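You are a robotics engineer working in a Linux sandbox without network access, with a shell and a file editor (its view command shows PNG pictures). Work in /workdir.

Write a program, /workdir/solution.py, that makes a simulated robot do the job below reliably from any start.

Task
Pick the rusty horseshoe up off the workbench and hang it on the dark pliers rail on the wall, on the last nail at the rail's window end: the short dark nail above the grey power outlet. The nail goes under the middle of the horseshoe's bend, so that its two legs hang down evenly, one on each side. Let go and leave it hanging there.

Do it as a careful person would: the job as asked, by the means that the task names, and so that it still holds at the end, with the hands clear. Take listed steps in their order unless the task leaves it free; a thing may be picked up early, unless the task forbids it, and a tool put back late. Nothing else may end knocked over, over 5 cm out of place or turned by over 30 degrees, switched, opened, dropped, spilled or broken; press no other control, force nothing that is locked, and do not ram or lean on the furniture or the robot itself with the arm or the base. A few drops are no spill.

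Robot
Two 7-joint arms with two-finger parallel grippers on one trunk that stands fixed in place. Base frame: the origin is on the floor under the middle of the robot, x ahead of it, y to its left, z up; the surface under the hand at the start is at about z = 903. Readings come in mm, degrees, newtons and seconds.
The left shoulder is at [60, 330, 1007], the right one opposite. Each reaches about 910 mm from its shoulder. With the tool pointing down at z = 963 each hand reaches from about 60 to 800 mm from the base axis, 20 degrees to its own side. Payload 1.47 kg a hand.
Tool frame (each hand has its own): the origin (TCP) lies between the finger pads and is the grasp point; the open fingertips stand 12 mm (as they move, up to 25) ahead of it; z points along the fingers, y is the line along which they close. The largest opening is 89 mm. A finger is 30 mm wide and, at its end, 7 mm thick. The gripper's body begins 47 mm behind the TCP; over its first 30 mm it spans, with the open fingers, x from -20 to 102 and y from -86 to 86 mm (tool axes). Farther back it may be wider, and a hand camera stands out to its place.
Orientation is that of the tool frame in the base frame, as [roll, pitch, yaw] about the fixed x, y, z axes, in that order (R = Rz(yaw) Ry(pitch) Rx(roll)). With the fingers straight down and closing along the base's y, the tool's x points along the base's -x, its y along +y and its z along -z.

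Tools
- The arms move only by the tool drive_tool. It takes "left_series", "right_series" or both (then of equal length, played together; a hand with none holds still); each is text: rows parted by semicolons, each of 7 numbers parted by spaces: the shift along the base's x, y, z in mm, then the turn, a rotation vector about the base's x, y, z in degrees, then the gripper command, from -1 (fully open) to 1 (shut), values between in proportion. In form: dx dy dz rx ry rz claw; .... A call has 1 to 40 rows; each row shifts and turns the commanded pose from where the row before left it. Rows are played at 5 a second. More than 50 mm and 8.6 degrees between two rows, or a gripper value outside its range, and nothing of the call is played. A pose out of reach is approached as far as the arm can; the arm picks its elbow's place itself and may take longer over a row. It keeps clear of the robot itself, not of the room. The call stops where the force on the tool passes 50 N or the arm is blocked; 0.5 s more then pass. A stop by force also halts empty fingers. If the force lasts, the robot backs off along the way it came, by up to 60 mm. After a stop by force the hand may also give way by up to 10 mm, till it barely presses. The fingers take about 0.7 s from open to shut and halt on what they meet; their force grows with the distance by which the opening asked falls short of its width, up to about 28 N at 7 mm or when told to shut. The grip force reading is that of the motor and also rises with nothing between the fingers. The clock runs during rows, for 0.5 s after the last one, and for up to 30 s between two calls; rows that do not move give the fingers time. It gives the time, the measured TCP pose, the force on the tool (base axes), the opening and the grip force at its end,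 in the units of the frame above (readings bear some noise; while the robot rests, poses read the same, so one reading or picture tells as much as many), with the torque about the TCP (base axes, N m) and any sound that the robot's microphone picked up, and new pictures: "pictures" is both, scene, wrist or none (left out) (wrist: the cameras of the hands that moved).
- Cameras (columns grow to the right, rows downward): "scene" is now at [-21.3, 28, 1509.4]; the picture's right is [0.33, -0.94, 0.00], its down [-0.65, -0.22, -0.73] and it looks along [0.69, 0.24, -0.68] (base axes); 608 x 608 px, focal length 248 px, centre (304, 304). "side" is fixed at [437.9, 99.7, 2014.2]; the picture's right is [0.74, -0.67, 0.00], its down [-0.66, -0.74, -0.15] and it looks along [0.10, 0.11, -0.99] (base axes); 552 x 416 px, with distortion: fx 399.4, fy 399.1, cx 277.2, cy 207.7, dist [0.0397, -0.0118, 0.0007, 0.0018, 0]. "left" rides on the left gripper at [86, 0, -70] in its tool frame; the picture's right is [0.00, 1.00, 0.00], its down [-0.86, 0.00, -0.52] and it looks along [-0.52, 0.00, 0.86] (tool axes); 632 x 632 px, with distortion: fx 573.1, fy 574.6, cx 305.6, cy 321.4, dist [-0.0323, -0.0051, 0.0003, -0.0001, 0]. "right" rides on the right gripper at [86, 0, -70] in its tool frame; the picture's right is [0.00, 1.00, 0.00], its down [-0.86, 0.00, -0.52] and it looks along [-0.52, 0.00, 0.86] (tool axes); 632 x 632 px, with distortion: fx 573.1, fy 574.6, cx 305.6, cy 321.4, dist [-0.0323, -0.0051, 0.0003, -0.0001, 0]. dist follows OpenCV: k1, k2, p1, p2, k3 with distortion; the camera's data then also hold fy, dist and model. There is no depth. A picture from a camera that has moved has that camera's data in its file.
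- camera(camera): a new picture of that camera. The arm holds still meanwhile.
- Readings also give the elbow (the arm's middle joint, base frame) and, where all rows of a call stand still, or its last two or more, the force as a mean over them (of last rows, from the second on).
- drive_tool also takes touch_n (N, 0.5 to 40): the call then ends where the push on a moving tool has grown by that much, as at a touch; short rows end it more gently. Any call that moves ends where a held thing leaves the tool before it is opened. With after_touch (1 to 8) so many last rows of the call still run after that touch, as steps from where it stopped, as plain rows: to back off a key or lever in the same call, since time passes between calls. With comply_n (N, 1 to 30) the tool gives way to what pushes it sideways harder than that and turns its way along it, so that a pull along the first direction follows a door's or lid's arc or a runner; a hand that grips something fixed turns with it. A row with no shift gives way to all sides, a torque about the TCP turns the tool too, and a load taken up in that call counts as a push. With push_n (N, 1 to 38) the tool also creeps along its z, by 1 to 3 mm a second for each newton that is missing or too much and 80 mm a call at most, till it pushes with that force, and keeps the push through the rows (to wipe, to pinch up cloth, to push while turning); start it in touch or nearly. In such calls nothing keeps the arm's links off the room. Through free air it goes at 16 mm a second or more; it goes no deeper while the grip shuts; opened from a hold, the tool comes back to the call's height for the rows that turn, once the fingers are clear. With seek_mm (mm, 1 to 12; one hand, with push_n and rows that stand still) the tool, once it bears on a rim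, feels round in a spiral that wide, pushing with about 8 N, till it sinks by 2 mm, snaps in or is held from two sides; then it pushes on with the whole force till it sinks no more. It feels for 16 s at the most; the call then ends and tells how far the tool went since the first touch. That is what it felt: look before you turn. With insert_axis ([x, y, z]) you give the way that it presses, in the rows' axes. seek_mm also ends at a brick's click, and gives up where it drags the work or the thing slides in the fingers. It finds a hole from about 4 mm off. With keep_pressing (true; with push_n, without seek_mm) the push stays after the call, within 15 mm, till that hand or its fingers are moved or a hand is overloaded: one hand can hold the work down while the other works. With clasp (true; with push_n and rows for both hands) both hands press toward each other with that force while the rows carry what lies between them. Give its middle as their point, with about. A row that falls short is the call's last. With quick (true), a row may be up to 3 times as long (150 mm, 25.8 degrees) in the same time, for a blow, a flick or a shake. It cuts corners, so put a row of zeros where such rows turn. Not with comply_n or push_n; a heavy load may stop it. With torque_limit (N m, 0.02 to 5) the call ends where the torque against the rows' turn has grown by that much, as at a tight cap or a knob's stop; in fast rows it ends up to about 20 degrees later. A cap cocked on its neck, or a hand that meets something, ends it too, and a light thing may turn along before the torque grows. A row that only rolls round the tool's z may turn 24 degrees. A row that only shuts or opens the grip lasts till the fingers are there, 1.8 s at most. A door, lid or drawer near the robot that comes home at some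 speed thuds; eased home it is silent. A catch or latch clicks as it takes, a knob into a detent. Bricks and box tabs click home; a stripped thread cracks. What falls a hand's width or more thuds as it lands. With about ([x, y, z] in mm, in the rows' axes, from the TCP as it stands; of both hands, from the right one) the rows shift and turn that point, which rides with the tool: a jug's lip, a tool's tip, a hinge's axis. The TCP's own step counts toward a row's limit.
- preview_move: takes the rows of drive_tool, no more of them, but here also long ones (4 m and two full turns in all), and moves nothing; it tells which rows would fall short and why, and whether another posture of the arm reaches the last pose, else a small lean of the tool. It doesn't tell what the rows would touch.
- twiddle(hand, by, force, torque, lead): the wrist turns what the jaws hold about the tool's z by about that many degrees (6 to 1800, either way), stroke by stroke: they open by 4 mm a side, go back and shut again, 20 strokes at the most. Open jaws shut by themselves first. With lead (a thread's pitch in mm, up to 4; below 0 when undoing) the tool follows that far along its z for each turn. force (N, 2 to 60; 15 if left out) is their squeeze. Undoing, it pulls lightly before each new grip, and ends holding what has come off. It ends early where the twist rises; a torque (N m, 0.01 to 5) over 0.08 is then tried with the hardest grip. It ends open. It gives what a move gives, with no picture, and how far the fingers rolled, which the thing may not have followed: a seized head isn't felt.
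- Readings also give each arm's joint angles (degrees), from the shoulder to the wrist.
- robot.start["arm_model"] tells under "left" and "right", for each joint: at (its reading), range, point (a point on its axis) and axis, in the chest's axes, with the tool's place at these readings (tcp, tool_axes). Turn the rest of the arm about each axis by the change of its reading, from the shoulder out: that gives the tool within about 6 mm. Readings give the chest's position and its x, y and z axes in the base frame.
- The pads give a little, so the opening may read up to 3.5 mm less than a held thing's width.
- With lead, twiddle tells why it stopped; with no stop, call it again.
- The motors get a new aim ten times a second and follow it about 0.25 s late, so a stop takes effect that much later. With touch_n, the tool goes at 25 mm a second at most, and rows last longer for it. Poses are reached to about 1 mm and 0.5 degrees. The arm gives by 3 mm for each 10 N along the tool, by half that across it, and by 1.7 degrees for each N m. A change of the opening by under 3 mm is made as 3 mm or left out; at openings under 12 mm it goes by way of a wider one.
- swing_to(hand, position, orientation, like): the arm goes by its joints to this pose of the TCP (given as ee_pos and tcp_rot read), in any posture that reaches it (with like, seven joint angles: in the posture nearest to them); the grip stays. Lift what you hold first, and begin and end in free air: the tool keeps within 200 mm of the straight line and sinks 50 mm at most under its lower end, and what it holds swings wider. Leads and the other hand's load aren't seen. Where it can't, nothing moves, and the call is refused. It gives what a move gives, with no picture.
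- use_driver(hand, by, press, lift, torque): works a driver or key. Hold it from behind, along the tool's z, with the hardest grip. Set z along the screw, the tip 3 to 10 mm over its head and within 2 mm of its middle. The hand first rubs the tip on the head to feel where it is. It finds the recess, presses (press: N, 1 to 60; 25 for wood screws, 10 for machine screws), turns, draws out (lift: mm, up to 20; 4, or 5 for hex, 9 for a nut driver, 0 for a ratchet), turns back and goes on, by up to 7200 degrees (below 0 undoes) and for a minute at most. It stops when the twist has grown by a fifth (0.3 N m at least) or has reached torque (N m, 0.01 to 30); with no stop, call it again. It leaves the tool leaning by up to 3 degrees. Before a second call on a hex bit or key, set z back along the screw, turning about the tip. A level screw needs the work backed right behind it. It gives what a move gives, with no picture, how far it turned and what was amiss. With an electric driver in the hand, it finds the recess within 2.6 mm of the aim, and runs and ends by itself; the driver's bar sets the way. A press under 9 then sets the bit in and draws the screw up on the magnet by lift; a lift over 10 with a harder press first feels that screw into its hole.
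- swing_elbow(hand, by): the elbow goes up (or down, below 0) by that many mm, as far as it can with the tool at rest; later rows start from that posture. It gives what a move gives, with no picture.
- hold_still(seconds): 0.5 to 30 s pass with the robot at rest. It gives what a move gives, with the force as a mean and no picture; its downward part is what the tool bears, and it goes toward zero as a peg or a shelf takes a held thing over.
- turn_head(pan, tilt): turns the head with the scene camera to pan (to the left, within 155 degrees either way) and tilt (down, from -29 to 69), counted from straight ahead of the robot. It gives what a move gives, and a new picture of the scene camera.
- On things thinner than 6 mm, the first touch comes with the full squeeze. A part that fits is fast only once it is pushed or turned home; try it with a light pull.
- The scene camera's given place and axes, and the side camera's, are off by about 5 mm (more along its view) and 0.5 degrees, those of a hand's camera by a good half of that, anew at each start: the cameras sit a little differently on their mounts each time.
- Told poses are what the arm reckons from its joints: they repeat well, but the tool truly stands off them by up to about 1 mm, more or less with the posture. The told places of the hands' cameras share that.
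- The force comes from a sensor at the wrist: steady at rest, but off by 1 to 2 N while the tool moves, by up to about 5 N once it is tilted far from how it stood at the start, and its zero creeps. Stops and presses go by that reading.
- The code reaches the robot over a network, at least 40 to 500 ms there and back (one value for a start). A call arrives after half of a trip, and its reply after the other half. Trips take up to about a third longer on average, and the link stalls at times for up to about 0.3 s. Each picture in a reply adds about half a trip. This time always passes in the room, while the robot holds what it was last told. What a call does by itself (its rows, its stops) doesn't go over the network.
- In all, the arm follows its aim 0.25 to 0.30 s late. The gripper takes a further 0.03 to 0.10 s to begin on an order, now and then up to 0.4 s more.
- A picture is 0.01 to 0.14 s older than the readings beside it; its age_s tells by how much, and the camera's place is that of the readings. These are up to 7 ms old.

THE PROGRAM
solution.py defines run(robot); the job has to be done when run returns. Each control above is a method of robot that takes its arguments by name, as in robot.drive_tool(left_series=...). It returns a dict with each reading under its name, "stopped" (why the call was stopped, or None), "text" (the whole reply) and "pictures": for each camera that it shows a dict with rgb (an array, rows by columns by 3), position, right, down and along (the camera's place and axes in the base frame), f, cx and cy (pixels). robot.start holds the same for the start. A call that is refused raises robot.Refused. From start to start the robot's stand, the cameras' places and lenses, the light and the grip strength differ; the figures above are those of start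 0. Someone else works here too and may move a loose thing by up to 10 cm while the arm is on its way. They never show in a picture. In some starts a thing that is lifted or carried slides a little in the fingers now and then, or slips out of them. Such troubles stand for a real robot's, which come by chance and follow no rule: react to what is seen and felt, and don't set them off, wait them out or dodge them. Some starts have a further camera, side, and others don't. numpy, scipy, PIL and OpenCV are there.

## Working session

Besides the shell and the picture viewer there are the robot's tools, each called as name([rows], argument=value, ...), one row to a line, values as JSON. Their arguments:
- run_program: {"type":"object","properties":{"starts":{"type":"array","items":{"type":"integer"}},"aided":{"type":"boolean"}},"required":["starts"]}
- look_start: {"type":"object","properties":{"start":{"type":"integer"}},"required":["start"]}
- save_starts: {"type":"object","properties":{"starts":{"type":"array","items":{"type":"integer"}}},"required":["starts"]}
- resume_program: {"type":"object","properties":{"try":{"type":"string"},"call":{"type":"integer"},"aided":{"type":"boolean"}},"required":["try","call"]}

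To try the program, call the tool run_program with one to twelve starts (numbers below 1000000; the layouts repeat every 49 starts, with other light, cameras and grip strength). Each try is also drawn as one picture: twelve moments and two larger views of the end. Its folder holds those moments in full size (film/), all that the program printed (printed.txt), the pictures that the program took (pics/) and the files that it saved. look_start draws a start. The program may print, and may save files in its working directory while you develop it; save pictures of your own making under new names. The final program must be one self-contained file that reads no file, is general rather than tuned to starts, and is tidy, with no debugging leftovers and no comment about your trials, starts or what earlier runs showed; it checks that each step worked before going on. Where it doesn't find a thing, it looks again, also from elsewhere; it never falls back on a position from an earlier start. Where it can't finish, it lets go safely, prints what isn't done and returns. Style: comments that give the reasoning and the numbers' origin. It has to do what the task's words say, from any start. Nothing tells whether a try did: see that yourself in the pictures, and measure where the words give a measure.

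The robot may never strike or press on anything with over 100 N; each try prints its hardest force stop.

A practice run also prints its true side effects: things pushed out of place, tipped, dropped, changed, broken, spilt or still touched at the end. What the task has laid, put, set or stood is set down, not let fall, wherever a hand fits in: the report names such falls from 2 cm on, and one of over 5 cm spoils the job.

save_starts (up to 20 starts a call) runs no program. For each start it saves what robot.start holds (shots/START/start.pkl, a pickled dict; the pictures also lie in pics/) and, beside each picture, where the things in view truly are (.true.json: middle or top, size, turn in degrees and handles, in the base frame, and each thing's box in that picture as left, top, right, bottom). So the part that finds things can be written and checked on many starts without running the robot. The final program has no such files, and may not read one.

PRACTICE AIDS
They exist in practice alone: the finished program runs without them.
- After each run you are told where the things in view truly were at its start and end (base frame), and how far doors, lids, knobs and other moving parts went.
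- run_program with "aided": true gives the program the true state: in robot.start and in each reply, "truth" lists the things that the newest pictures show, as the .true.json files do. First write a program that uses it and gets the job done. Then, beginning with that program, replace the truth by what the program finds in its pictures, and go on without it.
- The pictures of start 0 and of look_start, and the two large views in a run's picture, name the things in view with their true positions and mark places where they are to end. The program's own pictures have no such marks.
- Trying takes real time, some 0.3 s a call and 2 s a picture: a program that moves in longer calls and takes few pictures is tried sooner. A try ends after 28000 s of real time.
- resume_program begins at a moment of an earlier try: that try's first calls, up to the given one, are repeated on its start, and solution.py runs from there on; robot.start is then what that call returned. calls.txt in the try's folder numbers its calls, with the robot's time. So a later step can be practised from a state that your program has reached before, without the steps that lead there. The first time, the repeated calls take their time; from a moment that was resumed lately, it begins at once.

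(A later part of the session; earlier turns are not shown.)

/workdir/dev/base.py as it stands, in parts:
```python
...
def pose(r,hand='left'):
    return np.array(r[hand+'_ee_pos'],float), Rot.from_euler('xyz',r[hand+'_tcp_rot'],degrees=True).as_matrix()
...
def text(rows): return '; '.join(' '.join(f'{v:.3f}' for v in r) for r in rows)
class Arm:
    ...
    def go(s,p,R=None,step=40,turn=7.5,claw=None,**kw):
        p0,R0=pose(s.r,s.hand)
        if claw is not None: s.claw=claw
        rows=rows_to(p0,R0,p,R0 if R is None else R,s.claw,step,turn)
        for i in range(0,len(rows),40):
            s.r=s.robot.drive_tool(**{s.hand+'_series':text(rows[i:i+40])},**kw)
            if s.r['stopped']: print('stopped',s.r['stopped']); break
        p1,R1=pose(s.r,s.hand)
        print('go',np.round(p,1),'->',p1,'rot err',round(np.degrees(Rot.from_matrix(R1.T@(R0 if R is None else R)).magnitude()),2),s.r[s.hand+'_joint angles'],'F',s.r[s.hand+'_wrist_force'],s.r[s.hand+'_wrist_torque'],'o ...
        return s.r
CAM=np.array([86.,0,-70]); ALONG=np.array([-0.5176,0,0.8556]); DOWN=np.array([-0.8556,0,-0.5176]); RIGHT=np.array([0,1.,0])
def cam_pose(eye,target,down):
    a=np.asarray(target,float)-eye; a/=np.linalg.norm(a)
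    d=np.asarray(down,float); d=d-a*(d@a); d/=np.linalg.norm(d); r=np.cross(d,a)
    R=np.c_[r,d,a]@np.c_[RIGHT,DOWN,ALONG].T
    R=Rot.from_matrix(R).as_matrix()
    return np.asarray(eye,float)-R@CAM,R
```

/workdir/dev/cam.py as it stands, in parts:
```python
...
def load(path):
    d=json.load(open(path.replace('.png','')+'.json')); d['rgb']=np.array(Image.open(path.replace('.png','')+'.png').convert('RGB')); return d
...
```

View /workdir/dev/m.png

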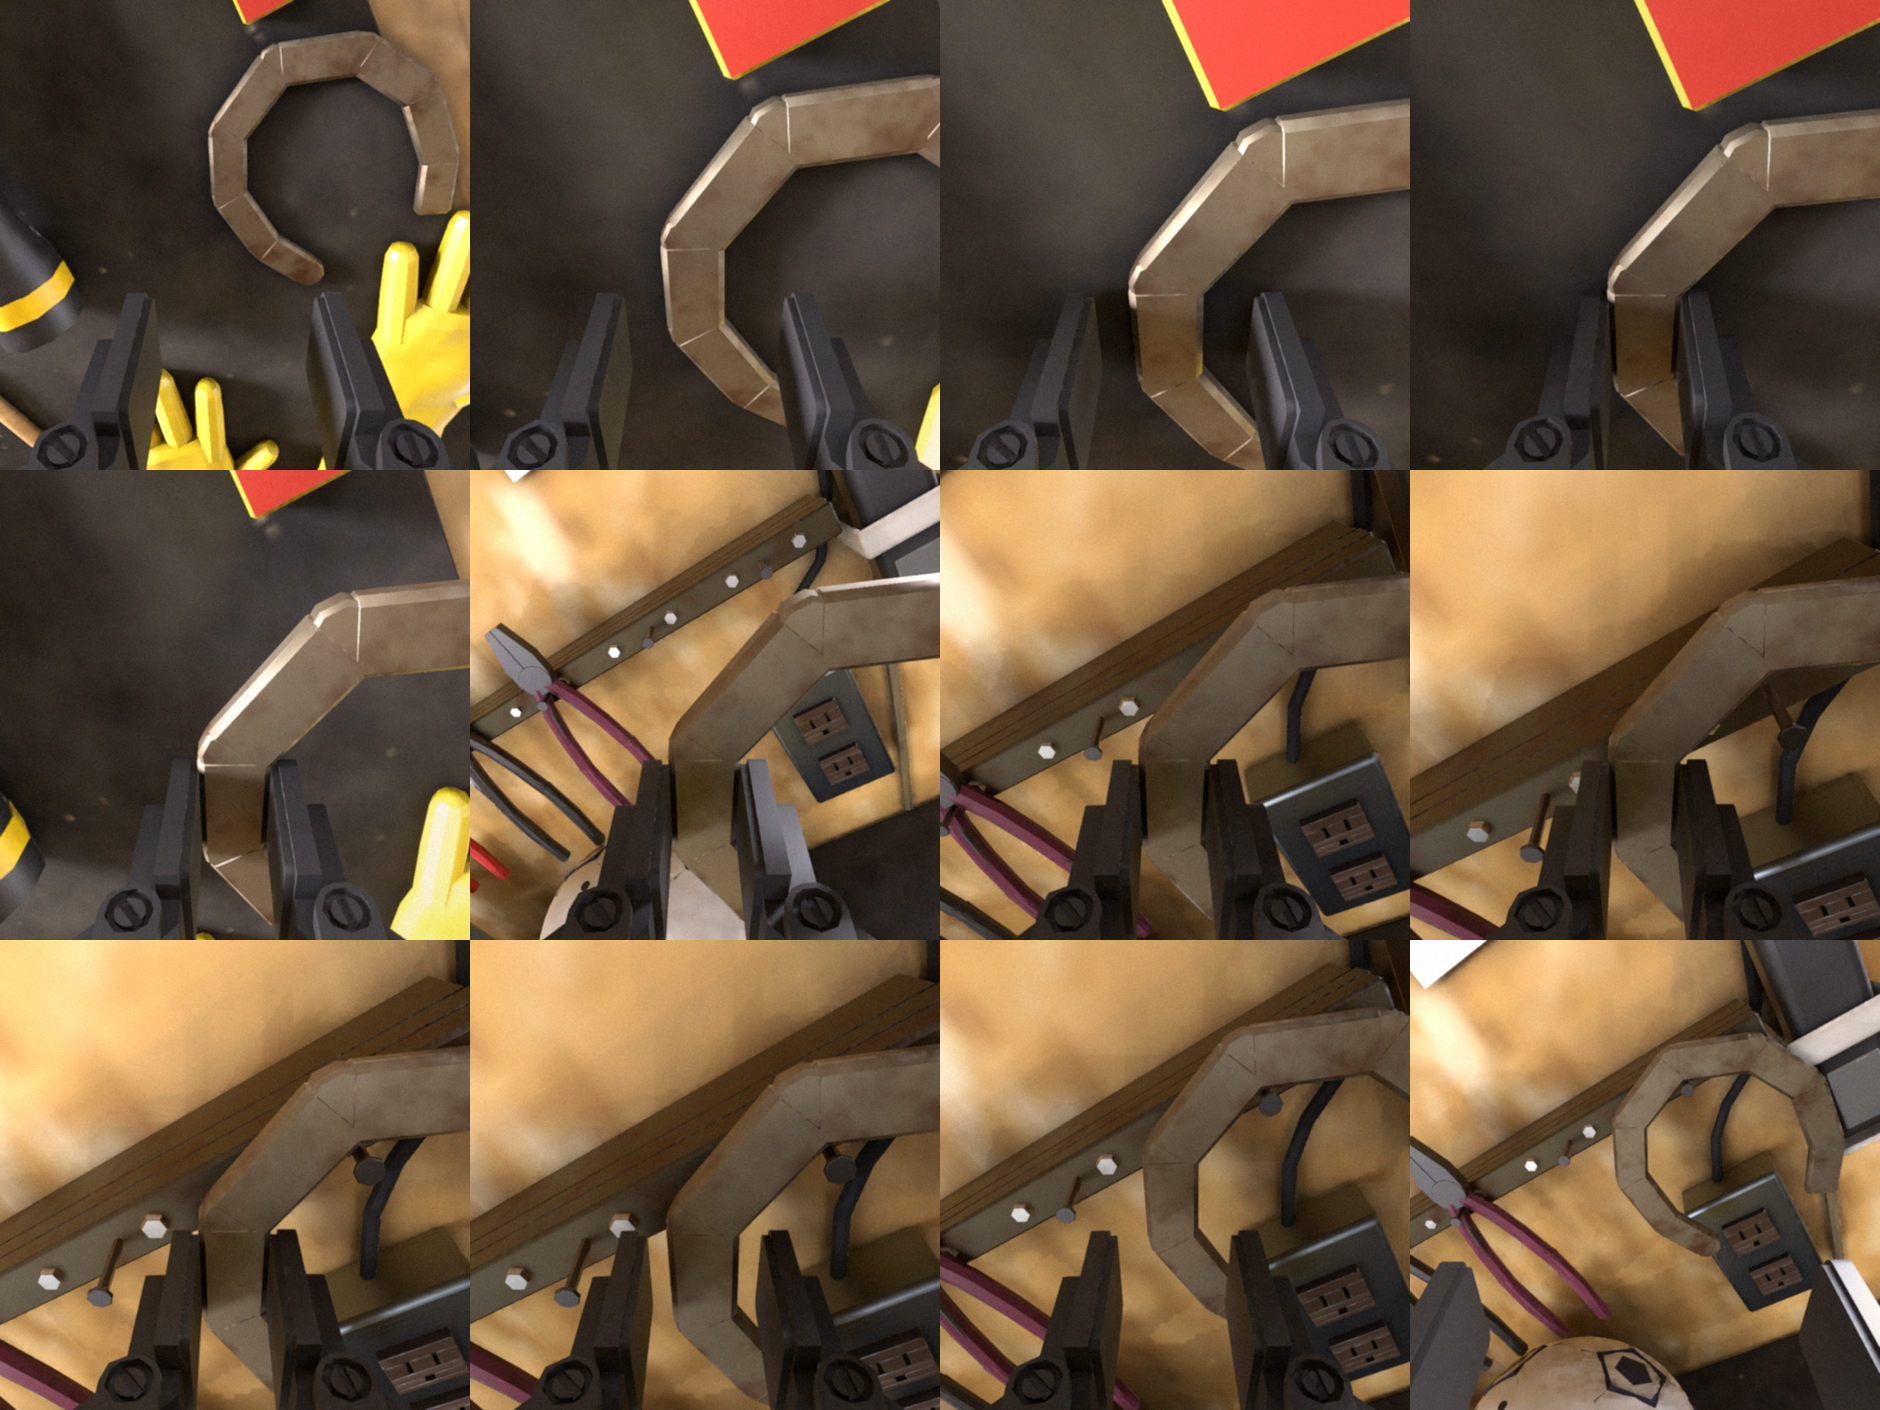

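View /workdir/runs/005_start0/film.png

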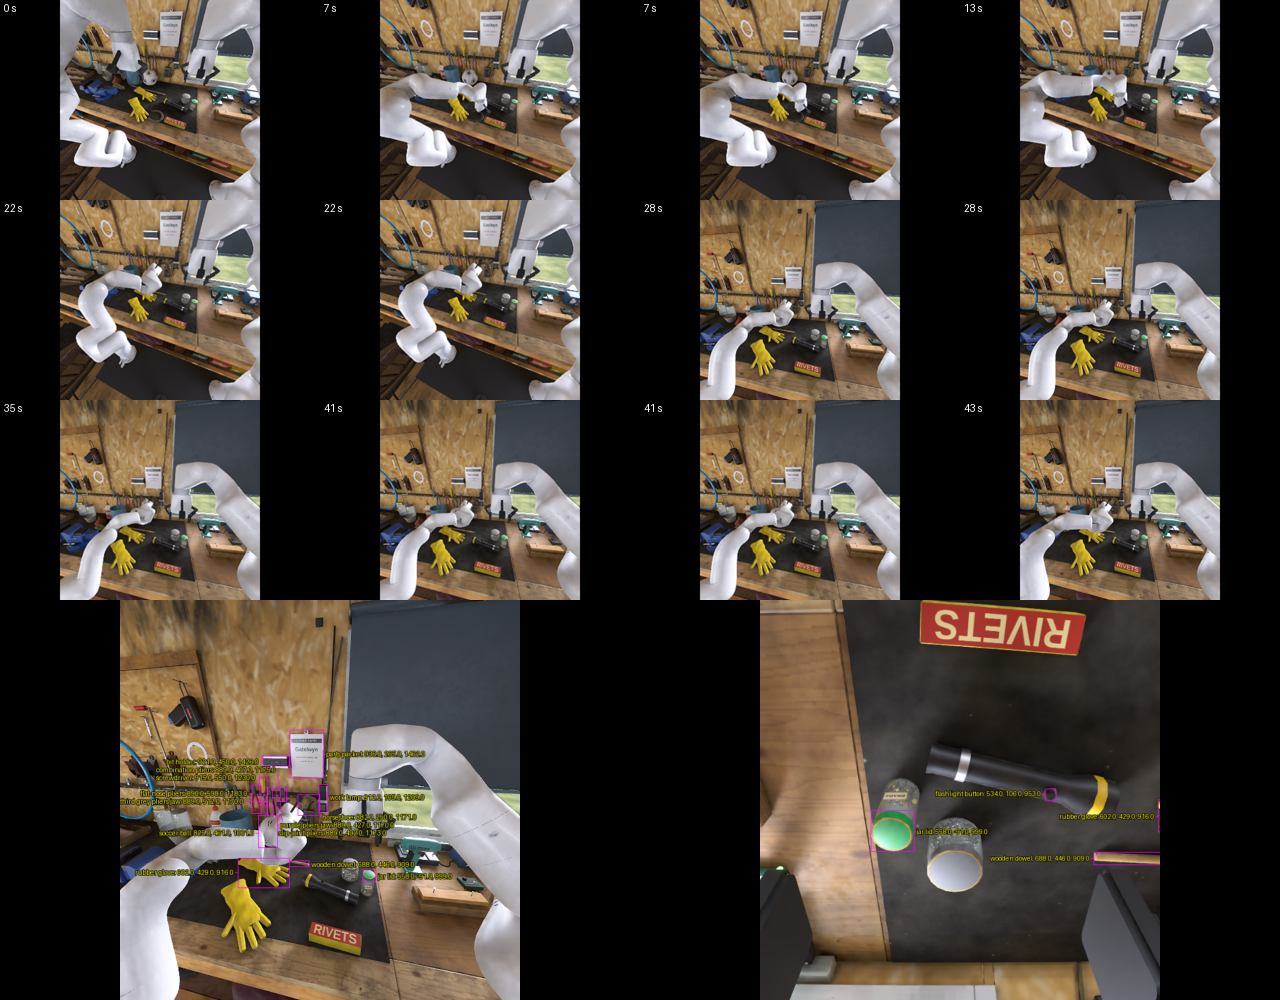

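```bash
cd /workdir; sed -e "s/^        print('go'.*$/        pass/" -e "s/print('stopped',s.r\['stopped'\]); //" dev/base.py > solution.py; cat >> solution.py <<'E'
import json
def thing(r,name):
    return next((t for t in r['truth'] if t['name']==name),None)
def claw_for(mm): return 1-2*mm/88.8
def run(robot):
    a=Arm(robot); log=[]
    def snap(tag):
        r=robot.camera(camera='left'); h=thing(r,'horseshoe'); p,R=pose(a.r)
        log.append(dict(tag=tag,t=a.r['time_s'],p=p.tolist(),R=R.tolist(),h=h,open=a.r['left_opening'],F=a.r['left_wrist_force'],T=a.r['left_wrist_torque'],j=a.r['left_joint angles'],elbow=a.r['left_elbow'],stop=a.r['stopped'],grip=a.r['left_gripper_force'],text=a.r['text'][-300:],truth=r['truth']))
        json.dump(log,open('log.json','w')); return h
    nail=np.array(thing(robot.start,'pincers nail')['top'])
    G=np.array([[0.515,0.857,0],[0.857,-0.515,0],[0,0,-1]]).T; G=Rot.from_matrix(G).as_matrix()
    g=np.array([-45.7,23.4,0]); Hh=np.array([[0,-1,0],[0,0,1],[-1,0,0.]]).T
    Rh=Hh@G
    Arm(robot,'right').go([300,-280,1290])
    R1=Rot.from_euler('y',-45,degrees=True).as_matrix()@Rot.from_euler('z',100,degrees=True).as_matrix()@np.diag([-1.,1,-1])
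    a.go([430,220,1270],R1)
    for eye in ([480,240,1400],[480,160,1380],[480,200,1310]):
        p,R=cam_pose(np.array(eye,float),np.array(eye)+[1,0,-0.33],[0,0.3,-1]); a.go(p,R); snap('over')
    head=nail+[-12,0,0]
    for d in ([-150,-10,60],[-140,-45,95],[-135,-85,60],[-130,15,100]):
        a.go(head+d-Rh@CAM,Rh); snap('close')
    a.go([450,200,1250],R1)
    def frame(h):
        c=np.array(h['centre']); y=math.radians(h['yaw'])
        w=np.array([math.cos(y),math.sin(y),0]); n=np.array([0,0,1.]); u=np.cross(w,n); return c,np.c_[u,w,n]
    c,H=frame(thing(robot.start,'horseshoe'))
    a.go(c+H@g+[0,0,260],H@G); h=snap('high')
    for k in range(3):
        c,H=frame(h); R=H@G; p=c+H@g
        a.go(p+[0,0,150]+R@[20,45,0],R); h=snap('mid')
        if h and np.linalg.norm(np.array(h['centre'])-c)>3: continue
        a.go(p+[0,0,55],R,claw=claw_for(44)); h=snap('low') 
        if h and np.linalg.norm(np.array(h['centre'])-c)>3: continue
        break
    a.go(p+[0,0,10],R,step=4,touch_n=3)
    pt,_=pose(a.r)
    a.go(pt+[0,0,2.5],R); snap('down')
    a.claw=1; a.r=robot.drive_tool(left_series=text([[0]*6+[1]]*3)); snap('shut')
    pg,Rg=pose(a.r)
    a.go(pg+[0,0,60],step=10); snap('lift')
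    Rh=Hh@H.T@Rg
    off=Hh@H.T@(pg-(c+H@[0,41.8,0]))
    seat=np.array([881,nail[1],nail[2]])+off
    a.go([480,seat[1],1120],step=25); snap('carry')
    a.go([700,seat[1],seat[2]+12],Rh,step=20,turn=5); snap('upright')
    if a.r['left_opening']<10: return
    a.go(seat+[-50,0,12],Rh,step=20); snap('front')
    if a.r['left_opening']<10: return
    a.go(seat+[0,0,12],Rh,step=4,touch_n=3); snap('over nail')
    a.go(seat+[0,0,-6],Rh,step=1,touch_n=2.5); snap('seated')
    a.claw=claw_for(32); a.r=robot.drive_tool(left_series=text([[0]*6+[a.claw]]*3)); snap('open')
    p,_=pose(a.r); a.go(p+[-40,0,0],step=6)
    a.go(p+[-130,-40,20],step=20,claw=-1); snap('end')
E
cat > dev/showlog.py <<'E'
import sys,json,numpy as np
for d in sys.argv[1:]:
    L=json.load(open(d+'/log.json')); out=[]; last=None; held=False
    for e in L:
        h=e['h']
        if e['tag']=='shut': held=True; last=None
        if not h: continue
        c=np.array(h['centre'])
        v=(c-e['p'])@np.array(e['R']) if held and e['tag'] not in('end',) else c
        if last is None or np.linalg.norm(v-last)>2.5: out.append(f"{e['tag']}@{e['t']}:{np.round(v).astype(int).tolist()} y{h['yaw']:.0f} t{h['tilt']} o{e['open']}")
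        last=v
    print(d[5:],' | '.join(out), 'grip',max(e['grip'] for e in L))
E
```

```text
(no output)
```

run_program(starts=[1,2,3,4,5,6,7,8,9,10,11,12], aided=true)

```text
start 1: the program ran to its end; ended at 72 s after 45 calls; force stops 0; side effects: none; picture: runs/006_start1/film.png
truly, at the start (base frame, mm): horseshoe middle [365.0, 98.0, 907.0], turned -90.0 degrees; pincers nail top [884.0, 150.0, 1215.0], turned -90.0 degrees; rivet box middle [344.0, -67.0, 922.0], turned -94.0 degrees; jar lid middle [558.0, -191.0, 999.0], turned -90.0 degrees; flashlight button middle [534.0, 5.0, 953.0], slid to -0.0 (shut 0.0, open 3.0); flashlight middle [526.0, -28.0, 927.0], turned -104.0 degrees; jar middle [558.0, -191.0, 953.0], turned -90.0 degrees
truly, at the end (base frame, mm): horseshoe middle [880.0, 150.0, 1171.0], turned -93.0 degrees; pincers nail top [884.0, 150.0, 1215.0], turned -90.0 degrees; work lamp middle [912.0, 65.0, 1209.0], turned -90.0 degrees; combination pliers middle [890.0, 307.0, 1175.0], turned 77.0 degrees; purple pliers jaw middle [890.0, 327.0, 1170.0], turned to 0.0 degrees (shut 0.0, open 28.0); slip-joint pliers middle [890.0, 392.0, 1173.0], turned 77.0 degrees; third grey pliers jaw middle [890.0, 412.0, 1170.0], turned to 0.0 degrees (shut 0.0, open 28.0); soccer ball middle [825.0, 361.0, 1001.0], turned -70.0 degrees; parts packet middle [936.0, 165.0, 1462.0], turned 90.0 degrees; bit holder middle [921.0, 350.0, 1426.0], turned -90.0 degrees; screwdriver middle [915.0, 450.0, 1230.0], turned 90.0 degrees; flashlight button middle [534.0, 5.0, 953.0], slid to -0.0 (shut 0.0, open 3.0); wooden dowel middle [688.0, 346.0, 909.0], turned -94.0 degrees; rubber glove middle [602.0, 329.0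, 916.0]; jar lid middle [638.0, -116.0, 974.0], turned -90.0 degrees; flat-nose pliers middle [890.0, 498.0, 1183.0], turned -75.0 degrees
truly, parts that move: flashlight button slides from 0 (shut) to 3 (open) mm: -0 at the start, -0 to -0 on the way, -0 at the end; purple pliers jaw turns from 0 (shut) to 28 (open) degrees: 0 at the start, 0 to 0 on the way, 0 at the end; third grey pliers jaw turns from 0 (shut) to 28 (open) degrees: 0 at the start, 0 to 0 on the way, 0 at the end; second red pliers jaw turns from 0 (shut) to 28 (open) degrees: 0.2 at the start, 0.2 to 0.2 on the way, 0.2 at the end

start 2: the program ran to its end; ended at 53 s after 34 calls; force stops 0; side effects: none; picture: runs/006_start2/film.png
truly, at the start (base frame, mm): horseshoe middle [365.0, 148.0, 907.0], turned -90.0 degrees; pincers nail top [884.0, 200.0, 1215.0], turned -90.0 degrees; rivet box middle [344.0, -17.0, 922.0], turned -94.0 degrees; jar lid middle [558.0, -141.0, 999.0], turned -90.0 degrees; rubber glove middle [382.0, 350.0, 915.0]; flashlight button middle [534.0, 55.0, 953.0], slid to -0.0 (shut 0.0, open 3.0); flashlight middle [526.0, 22.0, 927.0], turned -104.0 degrees; jar middle [558.0, -141.0, 953.0], turned -90.0 degrees; jar lid middle [638.0, -66.0, 974.0], turned -90.0 degrees
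truly, at the end (base frame, mm): horseshoe middle [844.0, 204.0, 907.0], turned -121.0 degrees; pincers nail top [884.0, 200.0, 1215.0], turned -90.0 degrees; combination pliers middle [890.0, 357.0, 1175.0], turned 77.0 degrees; purple pliers jaw middle [890.0, 377.0, 1170.0], turned to 0.0 degrees (shut 0.0, open 28.0); work lamp middle [912.0, 115.0, 1209.0], turned -90.0 degrees; slip-joint pliers middle [890.0, 442.0, 1173.0], turned 77.0 degrees; third grey pliers jaw middle [890.0, 462.0, 1170.0], turned to 0.0 degrees (shut 0.0, open 28.0); soccer ball middle [825.0, 411.0, 1001.0], turned -70.0 degrees; wooden dowel middle [688.0, 396.0, 909.0], turned -94.0 degrees; rubber glove middle [602.0, 379.0, 916.0]; screwdriver middle [915.0, 500.0, 1230.0], turned 90.0 degrees; parts packet middle [936.0, 215.0, 1462.0], turned 90.0 degrees; bit holder middle [921.0, 400.0, 1426.0], turned -90.0 degrees; flashlight button middle [534.0, 55.0, 953.0], slid to -0.0 (shut 0.0, open 3.0); flat-nose pliers middle [890.0, 548.0, 1183.0], turned -75.0 degrees; second red pliers jaw middle [890.0, 566.0, 1182.0], turned to 0.2 degrees (shut 0.0, open 28.0)
truly, parts that move: flashlight button slides from 0 (shut) to 3 (open) mm: -0 at the start, -0 to -0 on the way, -0 at the end; purple pliers jaw turns from 0 (shut) to 28 (open) degrees: 0 at the start, 0 to 0 on the way, 0 at the end; third grey pliers jaw turns from 0 (shut) to 28 (open) degrees: 0 at the start, 0 to 0 on the way, 0 at the end; second red pliers jaw turns from 0 (shut) to 28 (open) degrees: 0.2 at the start, 0.2 to 0.2 on the way, 0.2 at the end

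start 3: the program ran to its end; ended at 65 s after 45 calls; force stops 0; side effects: none; picture: runs/006_start3/film.png
truly, at the start (base frame, mm): horseshoe middle [365.0, 198.0, 907.0], turned -90.0 degrees; pincers nail top [884.0, 250.0, 1215.0], turned -90.0 degrees; jar lid middle [558.0, -91.0, 999.0], turned -90.0 degrees; rivet box middle [344.0, 33.0, 922.0], turned -94.0 degrees; jar middle [558.0, -91.0, 953.0], turned -90.0 degrees; flashlight button middle [534.0, 105.0, 953.0], slid to -0.0 (shut 0.0, open 3.0); jar lid middle [638.0, -16.0, 974.0], turned -90.0 degrees; flashlight middle [526.0, 72.0, 927.0], turned -104.0 degrees; rubber glove middle [382.0, 400.0, 915.0]; jar middle [638.0, -16.0, 940.0], turned -90.0 degrees
truly, at the end (base frame, mm): horseshoe middle [885.0, 250.0, 1171.0], turned -173.0 degrees; pincers nail top [884.0, 250.0, 1215.0], turned -90.0 degrees; work lamp middle [912.0, 165.0, 1209.0], turned -90.0 degrees; combination pliers middle [890.0, 407.0, 1175.0], turned 77.0 degrees; purple pliers jaw middle [890.0, 427.0, 1170.0], turned to 0.0 degrees (shut 0.0, open 28.0); slip-joint pliers middle [890.0, 492.0, 1173.0], turned 77.0 degrees; third grey pliers jaw middle [890.0, 512.0, 1170.0], turned to 0.0 degrees (shut 0.0, open 28.0); parts packet middle [936.0, 265.0, 1462.0], turned 90.0 degrees; soccer ball middle [825.0, 461.0, 1001.0], turned -70.0 degrees; bit holder middle [921.0, 450.0, 1426.0], turned -90.0 degrees; screwdriver middle [915.0, 550.0, 1230.0], turned 90.0 degrees; flashlight button middle [534.0, 105.0, 953.0], slid to -0.0 (shut 0.0, open 3.0); wooden dowel middle [688.0, 446.0, 909.0], turned -94.0 degrees; rubber glove middle [602.0, 429.0, 916.0]; jar lid middle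 [638.0, -16.0, 974.0], turned -90.0 degrees; flat-nose pliers middle [890.0, 598.0, 1183.0], turned -75.0 degrees
truly, parts that move: flashlight button slides from 0 (shut) to 3 (open) mm: -0 at the start, -0 to -0 on the way, -0 at the end; purple pliers jaw turns from 0 (shut) to 28 (open) degrees: 0 at the start, 0 to 0 on the way, 0 at the end; third grey pliers jaw turns from 0 (shut) to 28 (open) degrees: 0 at the start, 0 to 0 on the way, 0 at the end; second red pliers jaw turns from 0 (shut) to 28 (open) degrees: 0.2 at the start, 0.2 to 0.2 on the way, 0.2 at the end

start 4: the program ran to its end; ended at 59 s after 45 calls; force stops 0; side effects: none; picture: runs/006_start4/film.png
truly, at the start (base frame, mm): horseshoe middle [365.0, 98.0, 907.0], turned -90.0 degrees; pincers nail top [884.0, 150.0, 1215.0], turned -90.0 degrees; rivet box middle [344.0, -67.0, 922.0], turned -94.0 degrees; rubber glove middle [382.0, 300.0, 915.0]; jar lid middle [558.0, -191.0, 999.0], turned -90.0 degrees; flashlight button middle [534.0, 5.0, 953.0], slid to -0.0 (shut 0.0, open 3.0); flashlight middle [526.0, -28.0, 927.0], turned -104.0 degrees; jar middle [558.0, -191.0, 953.0], turned -90.0 degrees
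truly, at the end (base frame, mm): horseshoe middle [882.0, 150.0, 1171.0], turned -10.0 degrees; pincers nail top [884.0, 150.0, 1215.0], turned -90.0 degrees; work lamp middle [912.0, 65.0, 1209.0], turned -90.0 degrees; combination pliers middle [890.0, 307.0, 1175.0], turned 77.0 degrees; purple pliers jaw middle [890.0, 327.0, 1170.0], turned to 0.0 degrees (shut 0.0, open 28.0); slip-joint pliers middle [890.0, 392.0, 1173.0], turned 77.0 degrees; third grey pliers jaw middle [890.0, 412.0, 1170.0], turned to 0.0 degrees (shut 0.0, open 28.0); soccer ball middle [825.0, 361.0, 1001.0], turned -70.0 degrees; parts packet middle [936.0, 165.0, 1462.0], turned 90.0 degrees; bit holder middle [921.0, 350.0, 1426.0], turned -90.0 degrees; screwdriver middle [915.0, 450.0, 1230.0], turned 90.0 degrees; flashlight button middle [534.0, 5.0, 953.0], slid to -0.0 (shut 0.0, open 3.0); wooden dowel middle [688.0, 346.0, 909.0], turned -94.0 degrees; rubber glove middle [602.0, 329.0, 916.0]; jar lid middle [638.0, -116.0, 974.0], turned -90.0 degrees; flat-nose pliers middle [890.0, 498.0, 1183.0], turned -75.0 degrees
truly, parts that move: flashlight button slides from 0 (shut) to 3 (open) mm: -0 at the start, -0 to -0 on the way, -0 at the end; purple pliers jaw turns from 0 (shut) to 28 (open) degrees: 0 at the start, 0 to 0 on the way, 0 at the end; third grey pliers jaw turns from 0 (shut) to 28 (open) degrees: 0 at the start, 0 to 0 on the way, 0 at the end; second red pliers jaw turns from 0 (shut) to 28 (open) degrees: 0.2 at the start, 0.2 to 0.2 on the way, 0.2 at the end

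start 5: the program ran to its end; ended at 62 s after 45 calls; force stops 0; side effects: none; picture: runs/006_start5/film.png
truly, at the start (base frame, mm): horseshoe middle [365.0, 148.0, 907.0], turned -90.0 degrees; pincers nail top [884.0, 200.0, 1215.0], turned -90.0 degrees; rivet box middle [344.0, -17.0, 922.0], turned -94.0 degrees; jar lid middle [558.0, -141.0, 999.0], turned -90.0 degrees; rubber glove middle [382.0, 350.0, 915.0]; flashlight button middle [534.0, 55.0, 953.0], slid to -0.0 (shut 0.0, open 3.0); jar middle [558.0, -141.0, 953.0], turned -90.0 degrees; flashlight middle [526.0, 22.0, 927.0], turned -104.0 degrees; jar lid middle [638.0, -66.0, 974.0], turned -90.0 degrees
truly, at the end (base frame, mm): horseshoe middle [883.0, 201.0, 1173.0], turned -90.0 degrees; pincers nail top [884.0, 200.0, 1215.0], turned -90.0 degrees; work lamp middle [912.0, 115.0, 1209.0], turned -90.0 degrees; combination pliers middle [890.0, 357.0, 1175.0], turned 77.0 degrees; purple pliers jaw middle [890.0, 377.0, 1170.0], turned to 0.0 degrees (shut 0.0, open 28.0); slip-joint pliers middle [890.0, 442.0, 1173.0], turned 77.0 degrees; parts packet middle [936.0, 215.0, 1462.0], turned 90.0 degrees; third grey pliers jaw middle [890.0, 462.0, 1170.0], turned to 0.0 degrees (shut 0.0, open 28.0); soccer ball middle [825.0, 411.0, 1001.0], turned -70.0 degrees; bit holder middle [921.0, 400.0, 1426.0], turned -90.0 degrees; screwdriver middle [915.0, 500.0, 1230.0], turned 90.0 degrees; wooden dowel middle [688.0, 396.0, 909.0], turned -94.0 degrees; flat-nose pliers middle [890.0, 548.0, 1183.0], turned -75.0 degrees; jar lid middle [638.0, -66.0, 974.0], turned -90.0 degrees; rubber glove middle [602.0, 379.0, 916.0]; second red pliers jaw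 middle [890.0, 566.0, 1182.0], turned to 0.2 degrees (shut 0.0, open 28.0)
truly, parts that move: flashlight button slides from 0 (shut) to 3 (open) mm: -0 at the start, -0 to -0 on the way, -0 at the end; purple pliers jaw turns from 0 (shut) to 28 (open) degrees: 0 at the start, 0 to 0 on the way, 0 at the end; third grey pliers jaw turns from 0 (shut) to 28 (open) degrees: 0 at the start, 0 to 0 on the way, 0 at the end; second red pliers jaw turns from 0 (shut) to 28 (open) degrees: 0.2 at the start, 0.2 to 0.2 on the way, 0.2 at the end

start 6: the program ran to its end; ended at 67 s after 45 calls; force stops 0; side effects: none; picture: runs/006_start6/film.png
truly, at the start (base frame, mm): horseshoe middle [365.0, 198.0, 907.0], turned -90.0 degrees; pincers nail top [884.0, 250.0, 1215.0], turned -90.0 degrees; rivet box middle [344.0, 33.0, 922.0], turned -94.0 degrees; jar lid middle [558.0, -91.0, 999.0], turned -90.0 degrees; flashlight button middle [534.0, 105.0, 953.0], slid to -0.0 (shut 0.0, open 3.0); rubber glove middle [382.0, 400.0, 915.0]; flashlight middle [526.0, 72.0, 927.0], turned -104.0 degrees; jar middle [558.0, -91.0, 953.0], turned -90.0 degrees; jar lid middle [638.0, -16.0, 974.0], turned -90.0 degrees
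truly, at the end (base frame, mm): horseshoe middle [880.0, 250.0, 1171.0], turned -111.0 degrees; pincers nail top [884.0, 250.0, 1215.0], turned -90.0 degrees; work lamp middle [912.0, 165.0, 1209.0], turned -90.0 degrees; combination pliers middle [890.0, 407.0, 1175.0], turned 77.0 degrees; purple pliers jaw middle [890.0, 427.0, 1170.0], turned to 0.0 degrees (shut 0.0, open 28.0); slip-joint pliers middle [890.0, 492.0, 1173.0], turned 77.0 degrees; third grey pliers jaw middle [890.0, 512.0, 1170.0], turned to 0.0 degrees (shut 0.0, open 28.0); soccer ball middle [825.0, 461.0, 1001.0], turned -70.0 degrees; parts packet middle [936.0, 265.0, 1462.0], turned 90.0 degrees; bit holder middle [921.0, 450.0, 1426.0], turned -90.0 degrees; screwdriver middle [915.0, 550.0, 1230.0], turned 90.0 degrees; wooden dowel middle [688.0, 446.0, 909.0], turned -94.0 degrees; rubber glove middle [602.0, 429.0, 916.0]; jar lid middle [638.0, -16.0, 974.0], turned -90.0 degrees; flat-nose pliers middle [890.0, 598.0, 1183.0], turned -75.0 degrees; flashlight middle [526.0, 72.0, 927.0], turned -104.0 degrees
truly, parts that move: flashlight button slides from 0 (shut) to 3 (open) mm: -0 at the start, -0 to -0 on the way, -0 at the end; purple pliers jaw turns from 0 (shut) to 28 (open) degrees: 0 at the start, 0 to 0 on the way, 0 at the end; third grey pliers jaw turns from 0 (shut) to 28 (open) degrees: 0 at the start, 0 to 0 on the way, 0 at the end; second red pliers jaw turns from 0 (shut) to 28 (open) degrees: 0.2 at the start, 0.2 to 0.2 on the way, 0.2 at the end

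start 7: the program ran to its end; ended at 71 s after 45 calls; force stops 0; side effects: none; picture: runs/006_start7/film.png
truly, at the start (base frame, mm): horseshoe middle [365.0, 98.0, 907.0], turned -90.0 degrees; pincers nail top [884.0, 150.0, 1215.0], turned -90.0 degrees; rivet box middle [344.0, -67.0, 922.0], turned -94.0 degrees; rubber glove middle [382.0, 300.0, 915.0]; flashlight button middle [534.0, 5.0, 953.0], slid to -0.0 (shut 0.0, open 3.0); jar lid middle [558.0, -191.0, 999.0], turned -90.0 degrees; flashlight middle [526.0, -28.0, 927.0], turned -104.0 degrees; jar middle [558.0, -191.0, 953.0], turned -90.0 degrees
truly, at the end (base frame, mm): horseshoe middle [884.0, 150.0, 1172.0], turned -158.0 degrees; pincers nail top [884.0, 150.0, 1215.0], turned -90.0 degrees; work lamp middle [912.0, 65.0, 1209.0], turned -90.0 degrees; combination pliers middle [890.0, 307.0, 1175.0], turned 77.0 degrees; purple pliers jaw middle [890.0, 327.0, 1170.0], turned to 0.0 degrees (shut 0.0, open 28.0); slip-joint pliers middle [890.0, 392.0, 1173.0], turned 77.0 degrees; third grey pliers jaw middle [890.0, 412.0, 1170.0], turned to 0.0 degrees (shut 0.0, open 28.0); soccer ball middle [825.0, 361.0, 1001.0], turned -70.0 degrees; parts packet middle [936.0, 165.0, 1462.0], turned 90.0 degrees; bit holder middle [921.0, 350.0, 1426.0], turned -90.0 degrees; screwdriver middle [915.0, 450.0, 1230.0], turned 90.0 degrees; flashlight button middle [534.0, 5.0, 953.0], slid to -0.0 (shut 0.0, open 3.0); wooden dowel middle [688.0, 346.0, 909.0], turned -94.0 degrees; rubber glove middle [602.0, 329.0, 916.0]; jar lid middle [638.0, -116.0, 974.0], turned -90.0 degrees; flat-nose pliers middle [890.0, 498.0, 1183.0], turned -75.0 degrees
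truly, parts that move: flashlight button slides from 0 (shut) to 3 (open) mm: -0 at the start, -0 to -0 on the way, -0 at the end; started nail slides from 0 (shut) to 22 (open) mm: 0 at the start, 0 to 0 on the way, 0 at the end; purple pliers jaw turns from 0 (shut) to 28 (open) degrees: 0 at the start, 0 to 0 on the way, 0 at the end; third grey pliers jaw turns from 0 (shut) to 28 (open) degrees: 0 at the start, 0 to 0 on the way, 0 at the end; second red pliers jaw turns from 0 (shut) to 28 (open) degrees: 0.2 at the start, 0.2 to 0.2 on the way, 0.2 at the end

start 8: the program ran to its end; ended at 52 s after 34 calls; force stops 0; side effects: none; picture: runs/006_start8/film.png
truly, at the start (base frame, mm): horseshoe middle [365.0, 148.0, 907.0], turned -90.0 degrees; pincers nail top [884.0, 200.0, 1215.0], turned -90.0 degrees; jar lid middle [558.0, -141.0, 999.0], turned -90.0 degrees; rivet box middle [344.0, -17.0, 922.0], turned -94.0 degrees; flashlight button middle [534.0, 55.0, 953.0], slid to -0.0 (shut 0.0, open 3.0); flashlight middle [526.0, 22.0, 927.0], turned -104.0 degrees; jar middle [558.0, -141.0, 953.0], turned -90.0 degrees; jar lid middle [638.0, -66.0, 974.0], turned -90.0 degrees; jar middle [638.0, -66.0, 940.0], turned -90.0 degrees; rubber glove middle [382.0, 350.0, 915.0]
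truly, at the end (base frame, mm): horseshoe middle [371.0, 148.0, 907.0], turned -92.0 degrees; pincers nail top [884.0, 200.0, 1215.0], turned -90.0 degrees; combination pliers middle [890.0, 357.0, 1175.0], turned 77.0 degrees; purple pliers jaw middle [890.0, 377.0, 1170.0], turned to 0.0 degrees (shut 0.0, open 28.0); work lamp middle [912.0, 115.0, 1209.0], turned -90.0 degrees; slip-joint pliers middle [890.0, 442.0, 1173.0], turned 77.0 degrees; third grey pliers jaw middle [890.0, 462.0, 1170.0], turned to 0.0 degrees (shut 0.0, open 28.0); soccer ball middle [825.0, 411.0, 1001.0], turned -70.0 degrees; wooden dowel middle [688.0, 396.0, 909.0], turned -94.0 degrees; rubber glove middle [602.0, 379.0, 916.0]; screwdriver middle [915.0, 500.0, 1230.0], turned 90.0 degrees; parts packet middle [936.0, 215.0, 1462.0], turned 90.0 degrees; bit holder middle [921.0, 400.0, 1426.0], turned -90.0 degrees; flat-nose pliers middle [890.0, 548.0, 1183.0], turned -75.0 degrees; flashlight button middle [534.0, 55.0, 953.0], slid to -0.0 (shut 0.0, open 3.0); second red pliers jaw middle [890.0, 566.0, 1182.0], turned to 0.2 degrees (shut 0.0, open 28.0)
truly, parts that move: flashlight button slides from 0 (shut) to 3 (open) mm: -0 at the start, -0 to -0 on the way, -0 at the end; purple pliers jaw turns from 0 (shut) to 28 (open) degrees: 0 at the start, 0 to 0 on the way, 0 at the end; third grey pliers jaw turns from 0 (shut) to 28 (open) degrees: 0 at the start, 0 to 0 on the way, 0 at the end; second red pliers jaw turns from 0 (shut) to 28 (open) degrees: 0.2 at the start, 0.2 to 0.2 on the way, 0.2 at the end

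start 9: the program ran to its end; ended at 59 s after 45 calls; force stops 0; side effects: none; picture: runs/006_start9/film.png
truly, at the start (base frame, mm): horseshoe middle [365.0, 198.0, 907.0], turned -90.0 degrees; pincers nail top [884.0, 250.0, 1215.0], turned -90.0 degrees; jar lid middle [558.0, -91.0, 999.0], turned -90.0 degrees; rivet box middle [344.0, 33.0, 922.0], turned -94.0 degrees; jar middle [558.0, -91.0, 953.0], turned -90.0 degrees; flashlight button middle [534.0, 105.0, 953.0], slid to -0.0 (shut 0.0, open 3.0); jar lid middle [638.0, -16.0, 974.0], turned -90.0 degrees; flashlight middle [526.0, 72.0, 927.0], turned -104.0 degrees; rubber glove middle [382.0, 400.0, 915.0]; jar middle [638.0, -16.0, 940.0], turned -90.0 degrees
truly, at the end (base frame, mm): horseshoe middle [880.0, 250.0, 1171.0], turned -94.0 degrees; pincers nail top [884.0, 250.0, 1215.0], turned -90.0 degrees; work lamp middle [912.0, 165.0, 1209.0], turned -90.0 degrees; combination pliers middle [890.0, 407.0, 1175.0], turned 77.0 degrees; purple pliers jaw middle [890.0, 427.0, 1170.0], turned to 0.0 degrees (shut 0.0, open 28.0); slip-joint pliers middle [890.0, 492.0, 1173.0], turned 77.0 degrees; third grey pliers jaw middle [890.0, 512.0, 1170.0], turned to 0.0 degrees (shut 0.0, open 28.0); parts packet middle [936.0, 265.0, 1462.0], turned 90.0 degrees; soccer ball middle [825.0, 461.0, 1001.0], turned -70.0 degrees; bit holder middle [921.0, 450.0, 1426.0], turned -90.0 degrees; screwdriver middle [915.0, 550.0, 1230.0], turned 90.0 degrees; wooden dowel middle [688.0, 446.0, 909.0], turned -94.0 degrees; rubber glove middle [602.0, 429.0, 916.0]; jar lid middle [638.0, -16.0, 974.0], turned -90.0 degrees; flat-nose pliers middle [890.0, 598.0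, 1183.0], turned -75.0 degrees; flashlight middle [526.0, 72.0, 927.0], turned -104.0 degrees
truly, parts that move: flashlight button slides from 0 (shut) to 3 (open) mm: -0 at the start, -0 to -0 on the way, -0 at the end; purple pliers jaw turns from 0 (shut) to 28 (open) degrees: 0 at the start, 0 to 0 on the way, 0 at the end; third grey pliers jaw turns from 0 (shut) to 28 (open) degrees: 0 at the start, 0 to 0 on the way, 0 at the end; second red pliers jaw turns from 0 (shut) to 28 (open) degrees: 0.2 at the start, 0.2 to 0.2 on the way, 0.2 at the end

start 10: the program ran to its end; ended at 73 s after 45 calls; force stops 0; side effects: none; picture: runs/006_start10/film.png
truly, at the start (base frame, mm): horseshoe middle [365.0, 98.0, 907.0], turned -90.0 degrees; pincers nail top [884.0, 150.0, 1215.0], turned -90.0 degrees; rivet box middle [344.0, -67.0, 922.0], turned -94.0 degrees; rubber glove middle [382.0, 300.0, 915.0]; jar lid middle [558.0, -191.0, 999.0], turned -90.0 degrees; flashlight button middle [534.0, 5.0, 953.0], slid to -0.0 (shut 0.0, open 3.0); flashlight middle [526.0, -28.0, 927.0], turned -104.0 degrees; jar middle [558.0, -191.0, 953.0], turned -90.0 degrees
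truly, at the end (base frame, mm): horseshoe middle [881.0, 150.0, 1171.0], turned -27.0 degrees; pincers nail top [884.0, 150.0, 1215.0], turned -90.0 degrees; work lamp middle [912.0, 65.0, 1209.0], turned -90.0 degrees; combination pliers middle [890.0, 307.0, 1175.0], turned 77.0 degrees; purple pliers jaw middle [890.0, 327.0, 1170.0], turned to 0.0 degrees (shut 0.0, open 28.0); slip-joint pliers middle [890.0, 392.0, 1173.0], turned 77.0 degrees; third grey pliers jaw middle [890.0, 412.0, 1170.0], turned to 0.0 degrees (shut 0.0, open 28.0); soccer ball middle [825.0, 361.0, 1001.0], turned -70.0 degrees; parts packet middle [936.0, 165.0, 1462.0], turned 90.0 degrees; bit holder middle [921.0, 350.0, 1426.0], turned -90.0 degrees; screwdriver middle [915.0, 450.0, 1230.0], turned 90.0 degrees; flashlight button middle [534.0, 5.0, 953.0], slid to -0.0 (shut 0.0, open 3.0); wooden dowel middle [688.0, 346.0, 909.0], turned -94.0 degrees; rubber glove middle [602.0, 329.0, 916.0]; jar lid middle [638.0, -116.0, 974.0], turned -90.0 degrees; flat-nose pliers middle [890.0, 498.0, 1183.0], turned -75.0 degrees
truly, parts that move: flashlight button slides from 0 (shut) to 3 (open) mm: -0 at the start, -0 to -0 on the way, -0 at the end; purple pliers jaw turns from 0 (shut) to 28 (open) degrees: 0 at the start, 0 to 0 on the way, 0 at the end; third grey pliers jaw turns from 0 (shut) to 28 (open) degrees: 0 at the start, 0 to 0 on the way, 0 at the end; second red pliers jaw turns from 0 (shut) to 28 (open) degrees: 0.2 at the start, 0.2 to 0.2 on the way, 0.2 at the end

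start 11: the program ran to its end; ended at 51 s after 34 calls; force stops 0; side effects: none; picture: runs/006_start11/film.png
truly, at the start (base frame, mm): horseshoe middle [365.0, 148.0, 907.0], turned -90.0 degrees; pincers nail top [884.0, 200.0, 1215.0], turned -90.0 degrees; jar lid middle [558.0, -141.0, 999.0], turned -90.0 degrees; rivet box middle [344.0, -17.0, 922.0], turned -94.0 degrees; flashlight button middle [534.0, 55.0, 953.0], slid to -0.0 (shut 0.0, open 3.0); flashlight middle [526.0, 22.0, 927.0], turned -104.0 degrees; jar middle [558.0, -141.0, 953.0], turned -90.0 degrees; jar lid middle [638.0, -66.0, 974.0], turned -90.0 degrees; rubber glove middle [382.0, 350.0, 915.0]; jar middle [638.0, -66.0, 940.0], turned -90.0 degrees
truly, at the end (base frame, mm): horseshoe middle [364.0, 151.0, 907.0], turned -91.0 degrees; pincers nail top [884.0, 200.0, 1215.0], turned -90.0 degrees; combination pliers middle [890.0, 357.0, 1175.0], turned 77.0 degrees; purple pliers jaw middle [890.0, 377.0, 1170.0], turned to 0.0 degrees (shut 0.0, open 28.0); work lamp middle [912.0, 115.0, 1209.0], turned -90.0 degrees; slip-joint pliers middle [890.0, 442.0, 1173.0], turned 77.0 degrees; third grey pliers jaw middle [890.0, 462.0, 1170.0], turned to 0.0 degrees (shut 0.0, open 28.0); soccer ball middle [825.0, 411.0, 1001.0], turned -70.0 degrees; wooden dowel middle [688.0, 396.0, 909.0], turned -94.0 degrees; rubber glove middle [602.0, 379.0, 916.0]; screwdriver middle [915.0, 500.0, 1230.0], turned 90.0 degrees; parts packet middle [936.0, 215.0, 1462.0], turned 90.0 degrees; bit holder middle [921.0, 400.0, 1426.0], turned -90.0 degrees; flat-nose pliers middle [890.0, 548.0, 1183.0], turned -75.0 degrees; second red pliers jaw middle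 [890.0, 566.0, 1182.0], turned to 0.2 degrees (shut 0.0, open 28.0); flashlight middle [526.0, 22.0, 927.0], turned -104.0 degrees
truly, parts that move: flashlight button slides from 0 (shut) to 3 (open) mm: -0 at the start, -0 to -0 on the way, -0 at the end; purple pliers jaw turns from 0 (shut) to 28 (open) degrees: 0 at the start, 0 to 0 on the way, 0 at the end; third grey pliers jaw turns from 0 (shut) to 28 (open) degrees: 0 at the start, 0 to 0 on the way, 0 at the end; second blue pliers jaw turns from 0 (shut) to 28 (open) degrees: 0.3 at the start, 0.3 to 0.3 on the way, 0.3 at the end; second red pliers jaw turns from 0 (shut) to 28 (open) degrees: 0.2 at the start, 0.2 to 0.2 on the way, 0.2 at the end

start 12: the program ran to its end; ended at 55 s after 34 calls; force stops 0; side effects: none; picture: runs/006_start12/film.png
truly, at the start (base frame, mm): horseshoe middle [365.0, 198.0, 907.0], turned -90.0 degrees; pincers nail top [884.0, 250.0, 1215.0], turned -90.0 degrees; jar lid middle [558.0, -91.0, 999.0], turned -90.0 degrees; rivet box middle [344.0, 33.0, 922.0], turned -94.0 degrees; flashlight button middle [534.0, 105.0, 953.0], slid to -0.0 (shut 0.0, open 3.0); jar middle [558.0, -91.0, 953.0], turned -90.0 degrees; jar lid middle [638.0, -16.0, 974.0], turned -90.0 degrees; flashlight middle [526.0, 72.0, 927.0], turned -104.0 degrees; jar middle [638.0, -16.0, 940.0], turned -90.0 degrees
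truly, at the end (base frame, mm): horseshoe middle [384.0, 222.0, 911.0], turned -87.0 degrees; pincers nail top [884.0, 250.0, 1215.0], turned -90.0 degrees; combination pliers middle [890.0, 407.0, 1175.0], turned 77.0 degrees; purple pliers jaw middle [890.0, 427.0, 1170.0], turned to 0.0 degrees (shut 0.0, open 28.0); work lamp middle [912.0, 165.0, 1209.0], turned -90.0 degrees; slip-joint pliers middle [890.0, 492.0, 1173.0], turned 77.0 degrees; third grey pliers jaw middle [890.0, 512.0, 1170.0], turned to 0.0 degrees (shut 0.0, open 28.0); soccer ball middle [825.0, 461.0, 1001.0], turned -70.0 degrees; wooden dowel middle [688.0, 446.0, 909.0], turned -94.0 degrees; rubber glove middle [602.0, 429.0, 916.0]; screwdriver middle [915.0, 550.0, 1230.0], turned 90.0 degrees; parts packet middle [936.0, 265.0, 1462.0], turned 90.0 degrees; bit holder middle [921.0, 450.0, 1426.0], turned -90.0 degrees; flat-nose pliers middle [890.0, 598.0, 1183.0], turned -75.0 degrees; second red pliers jaw middle [890.0, 616.0, 1182.0], turned to 0.2 degrees (shut 0.0, open 28.0); flashlight middle [526.0, 72.0, 927.0], turned -104.0 degrees
truly, parts that move: flashlight button slides from 0 (shut) to 3 (open) mm: -0 at the start, -0 to -0 on the way, -0 at the end; purple pliers jaw turns from 0 (shut) to 28 (open) degrees: 0 at the start, 0 to 0 on the way, 0 at the end; third grey pliers jaw turns from 0 (shut) to 28 (open) degrees: 0 at the start, 0 to 0 on the way, 0 at the end; second red pliers jaw turns from 0 (shut) to 28 (open) degrees: 0.2 at the start, 0.2 to 0.2 on the way, 0.2 at the end
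```

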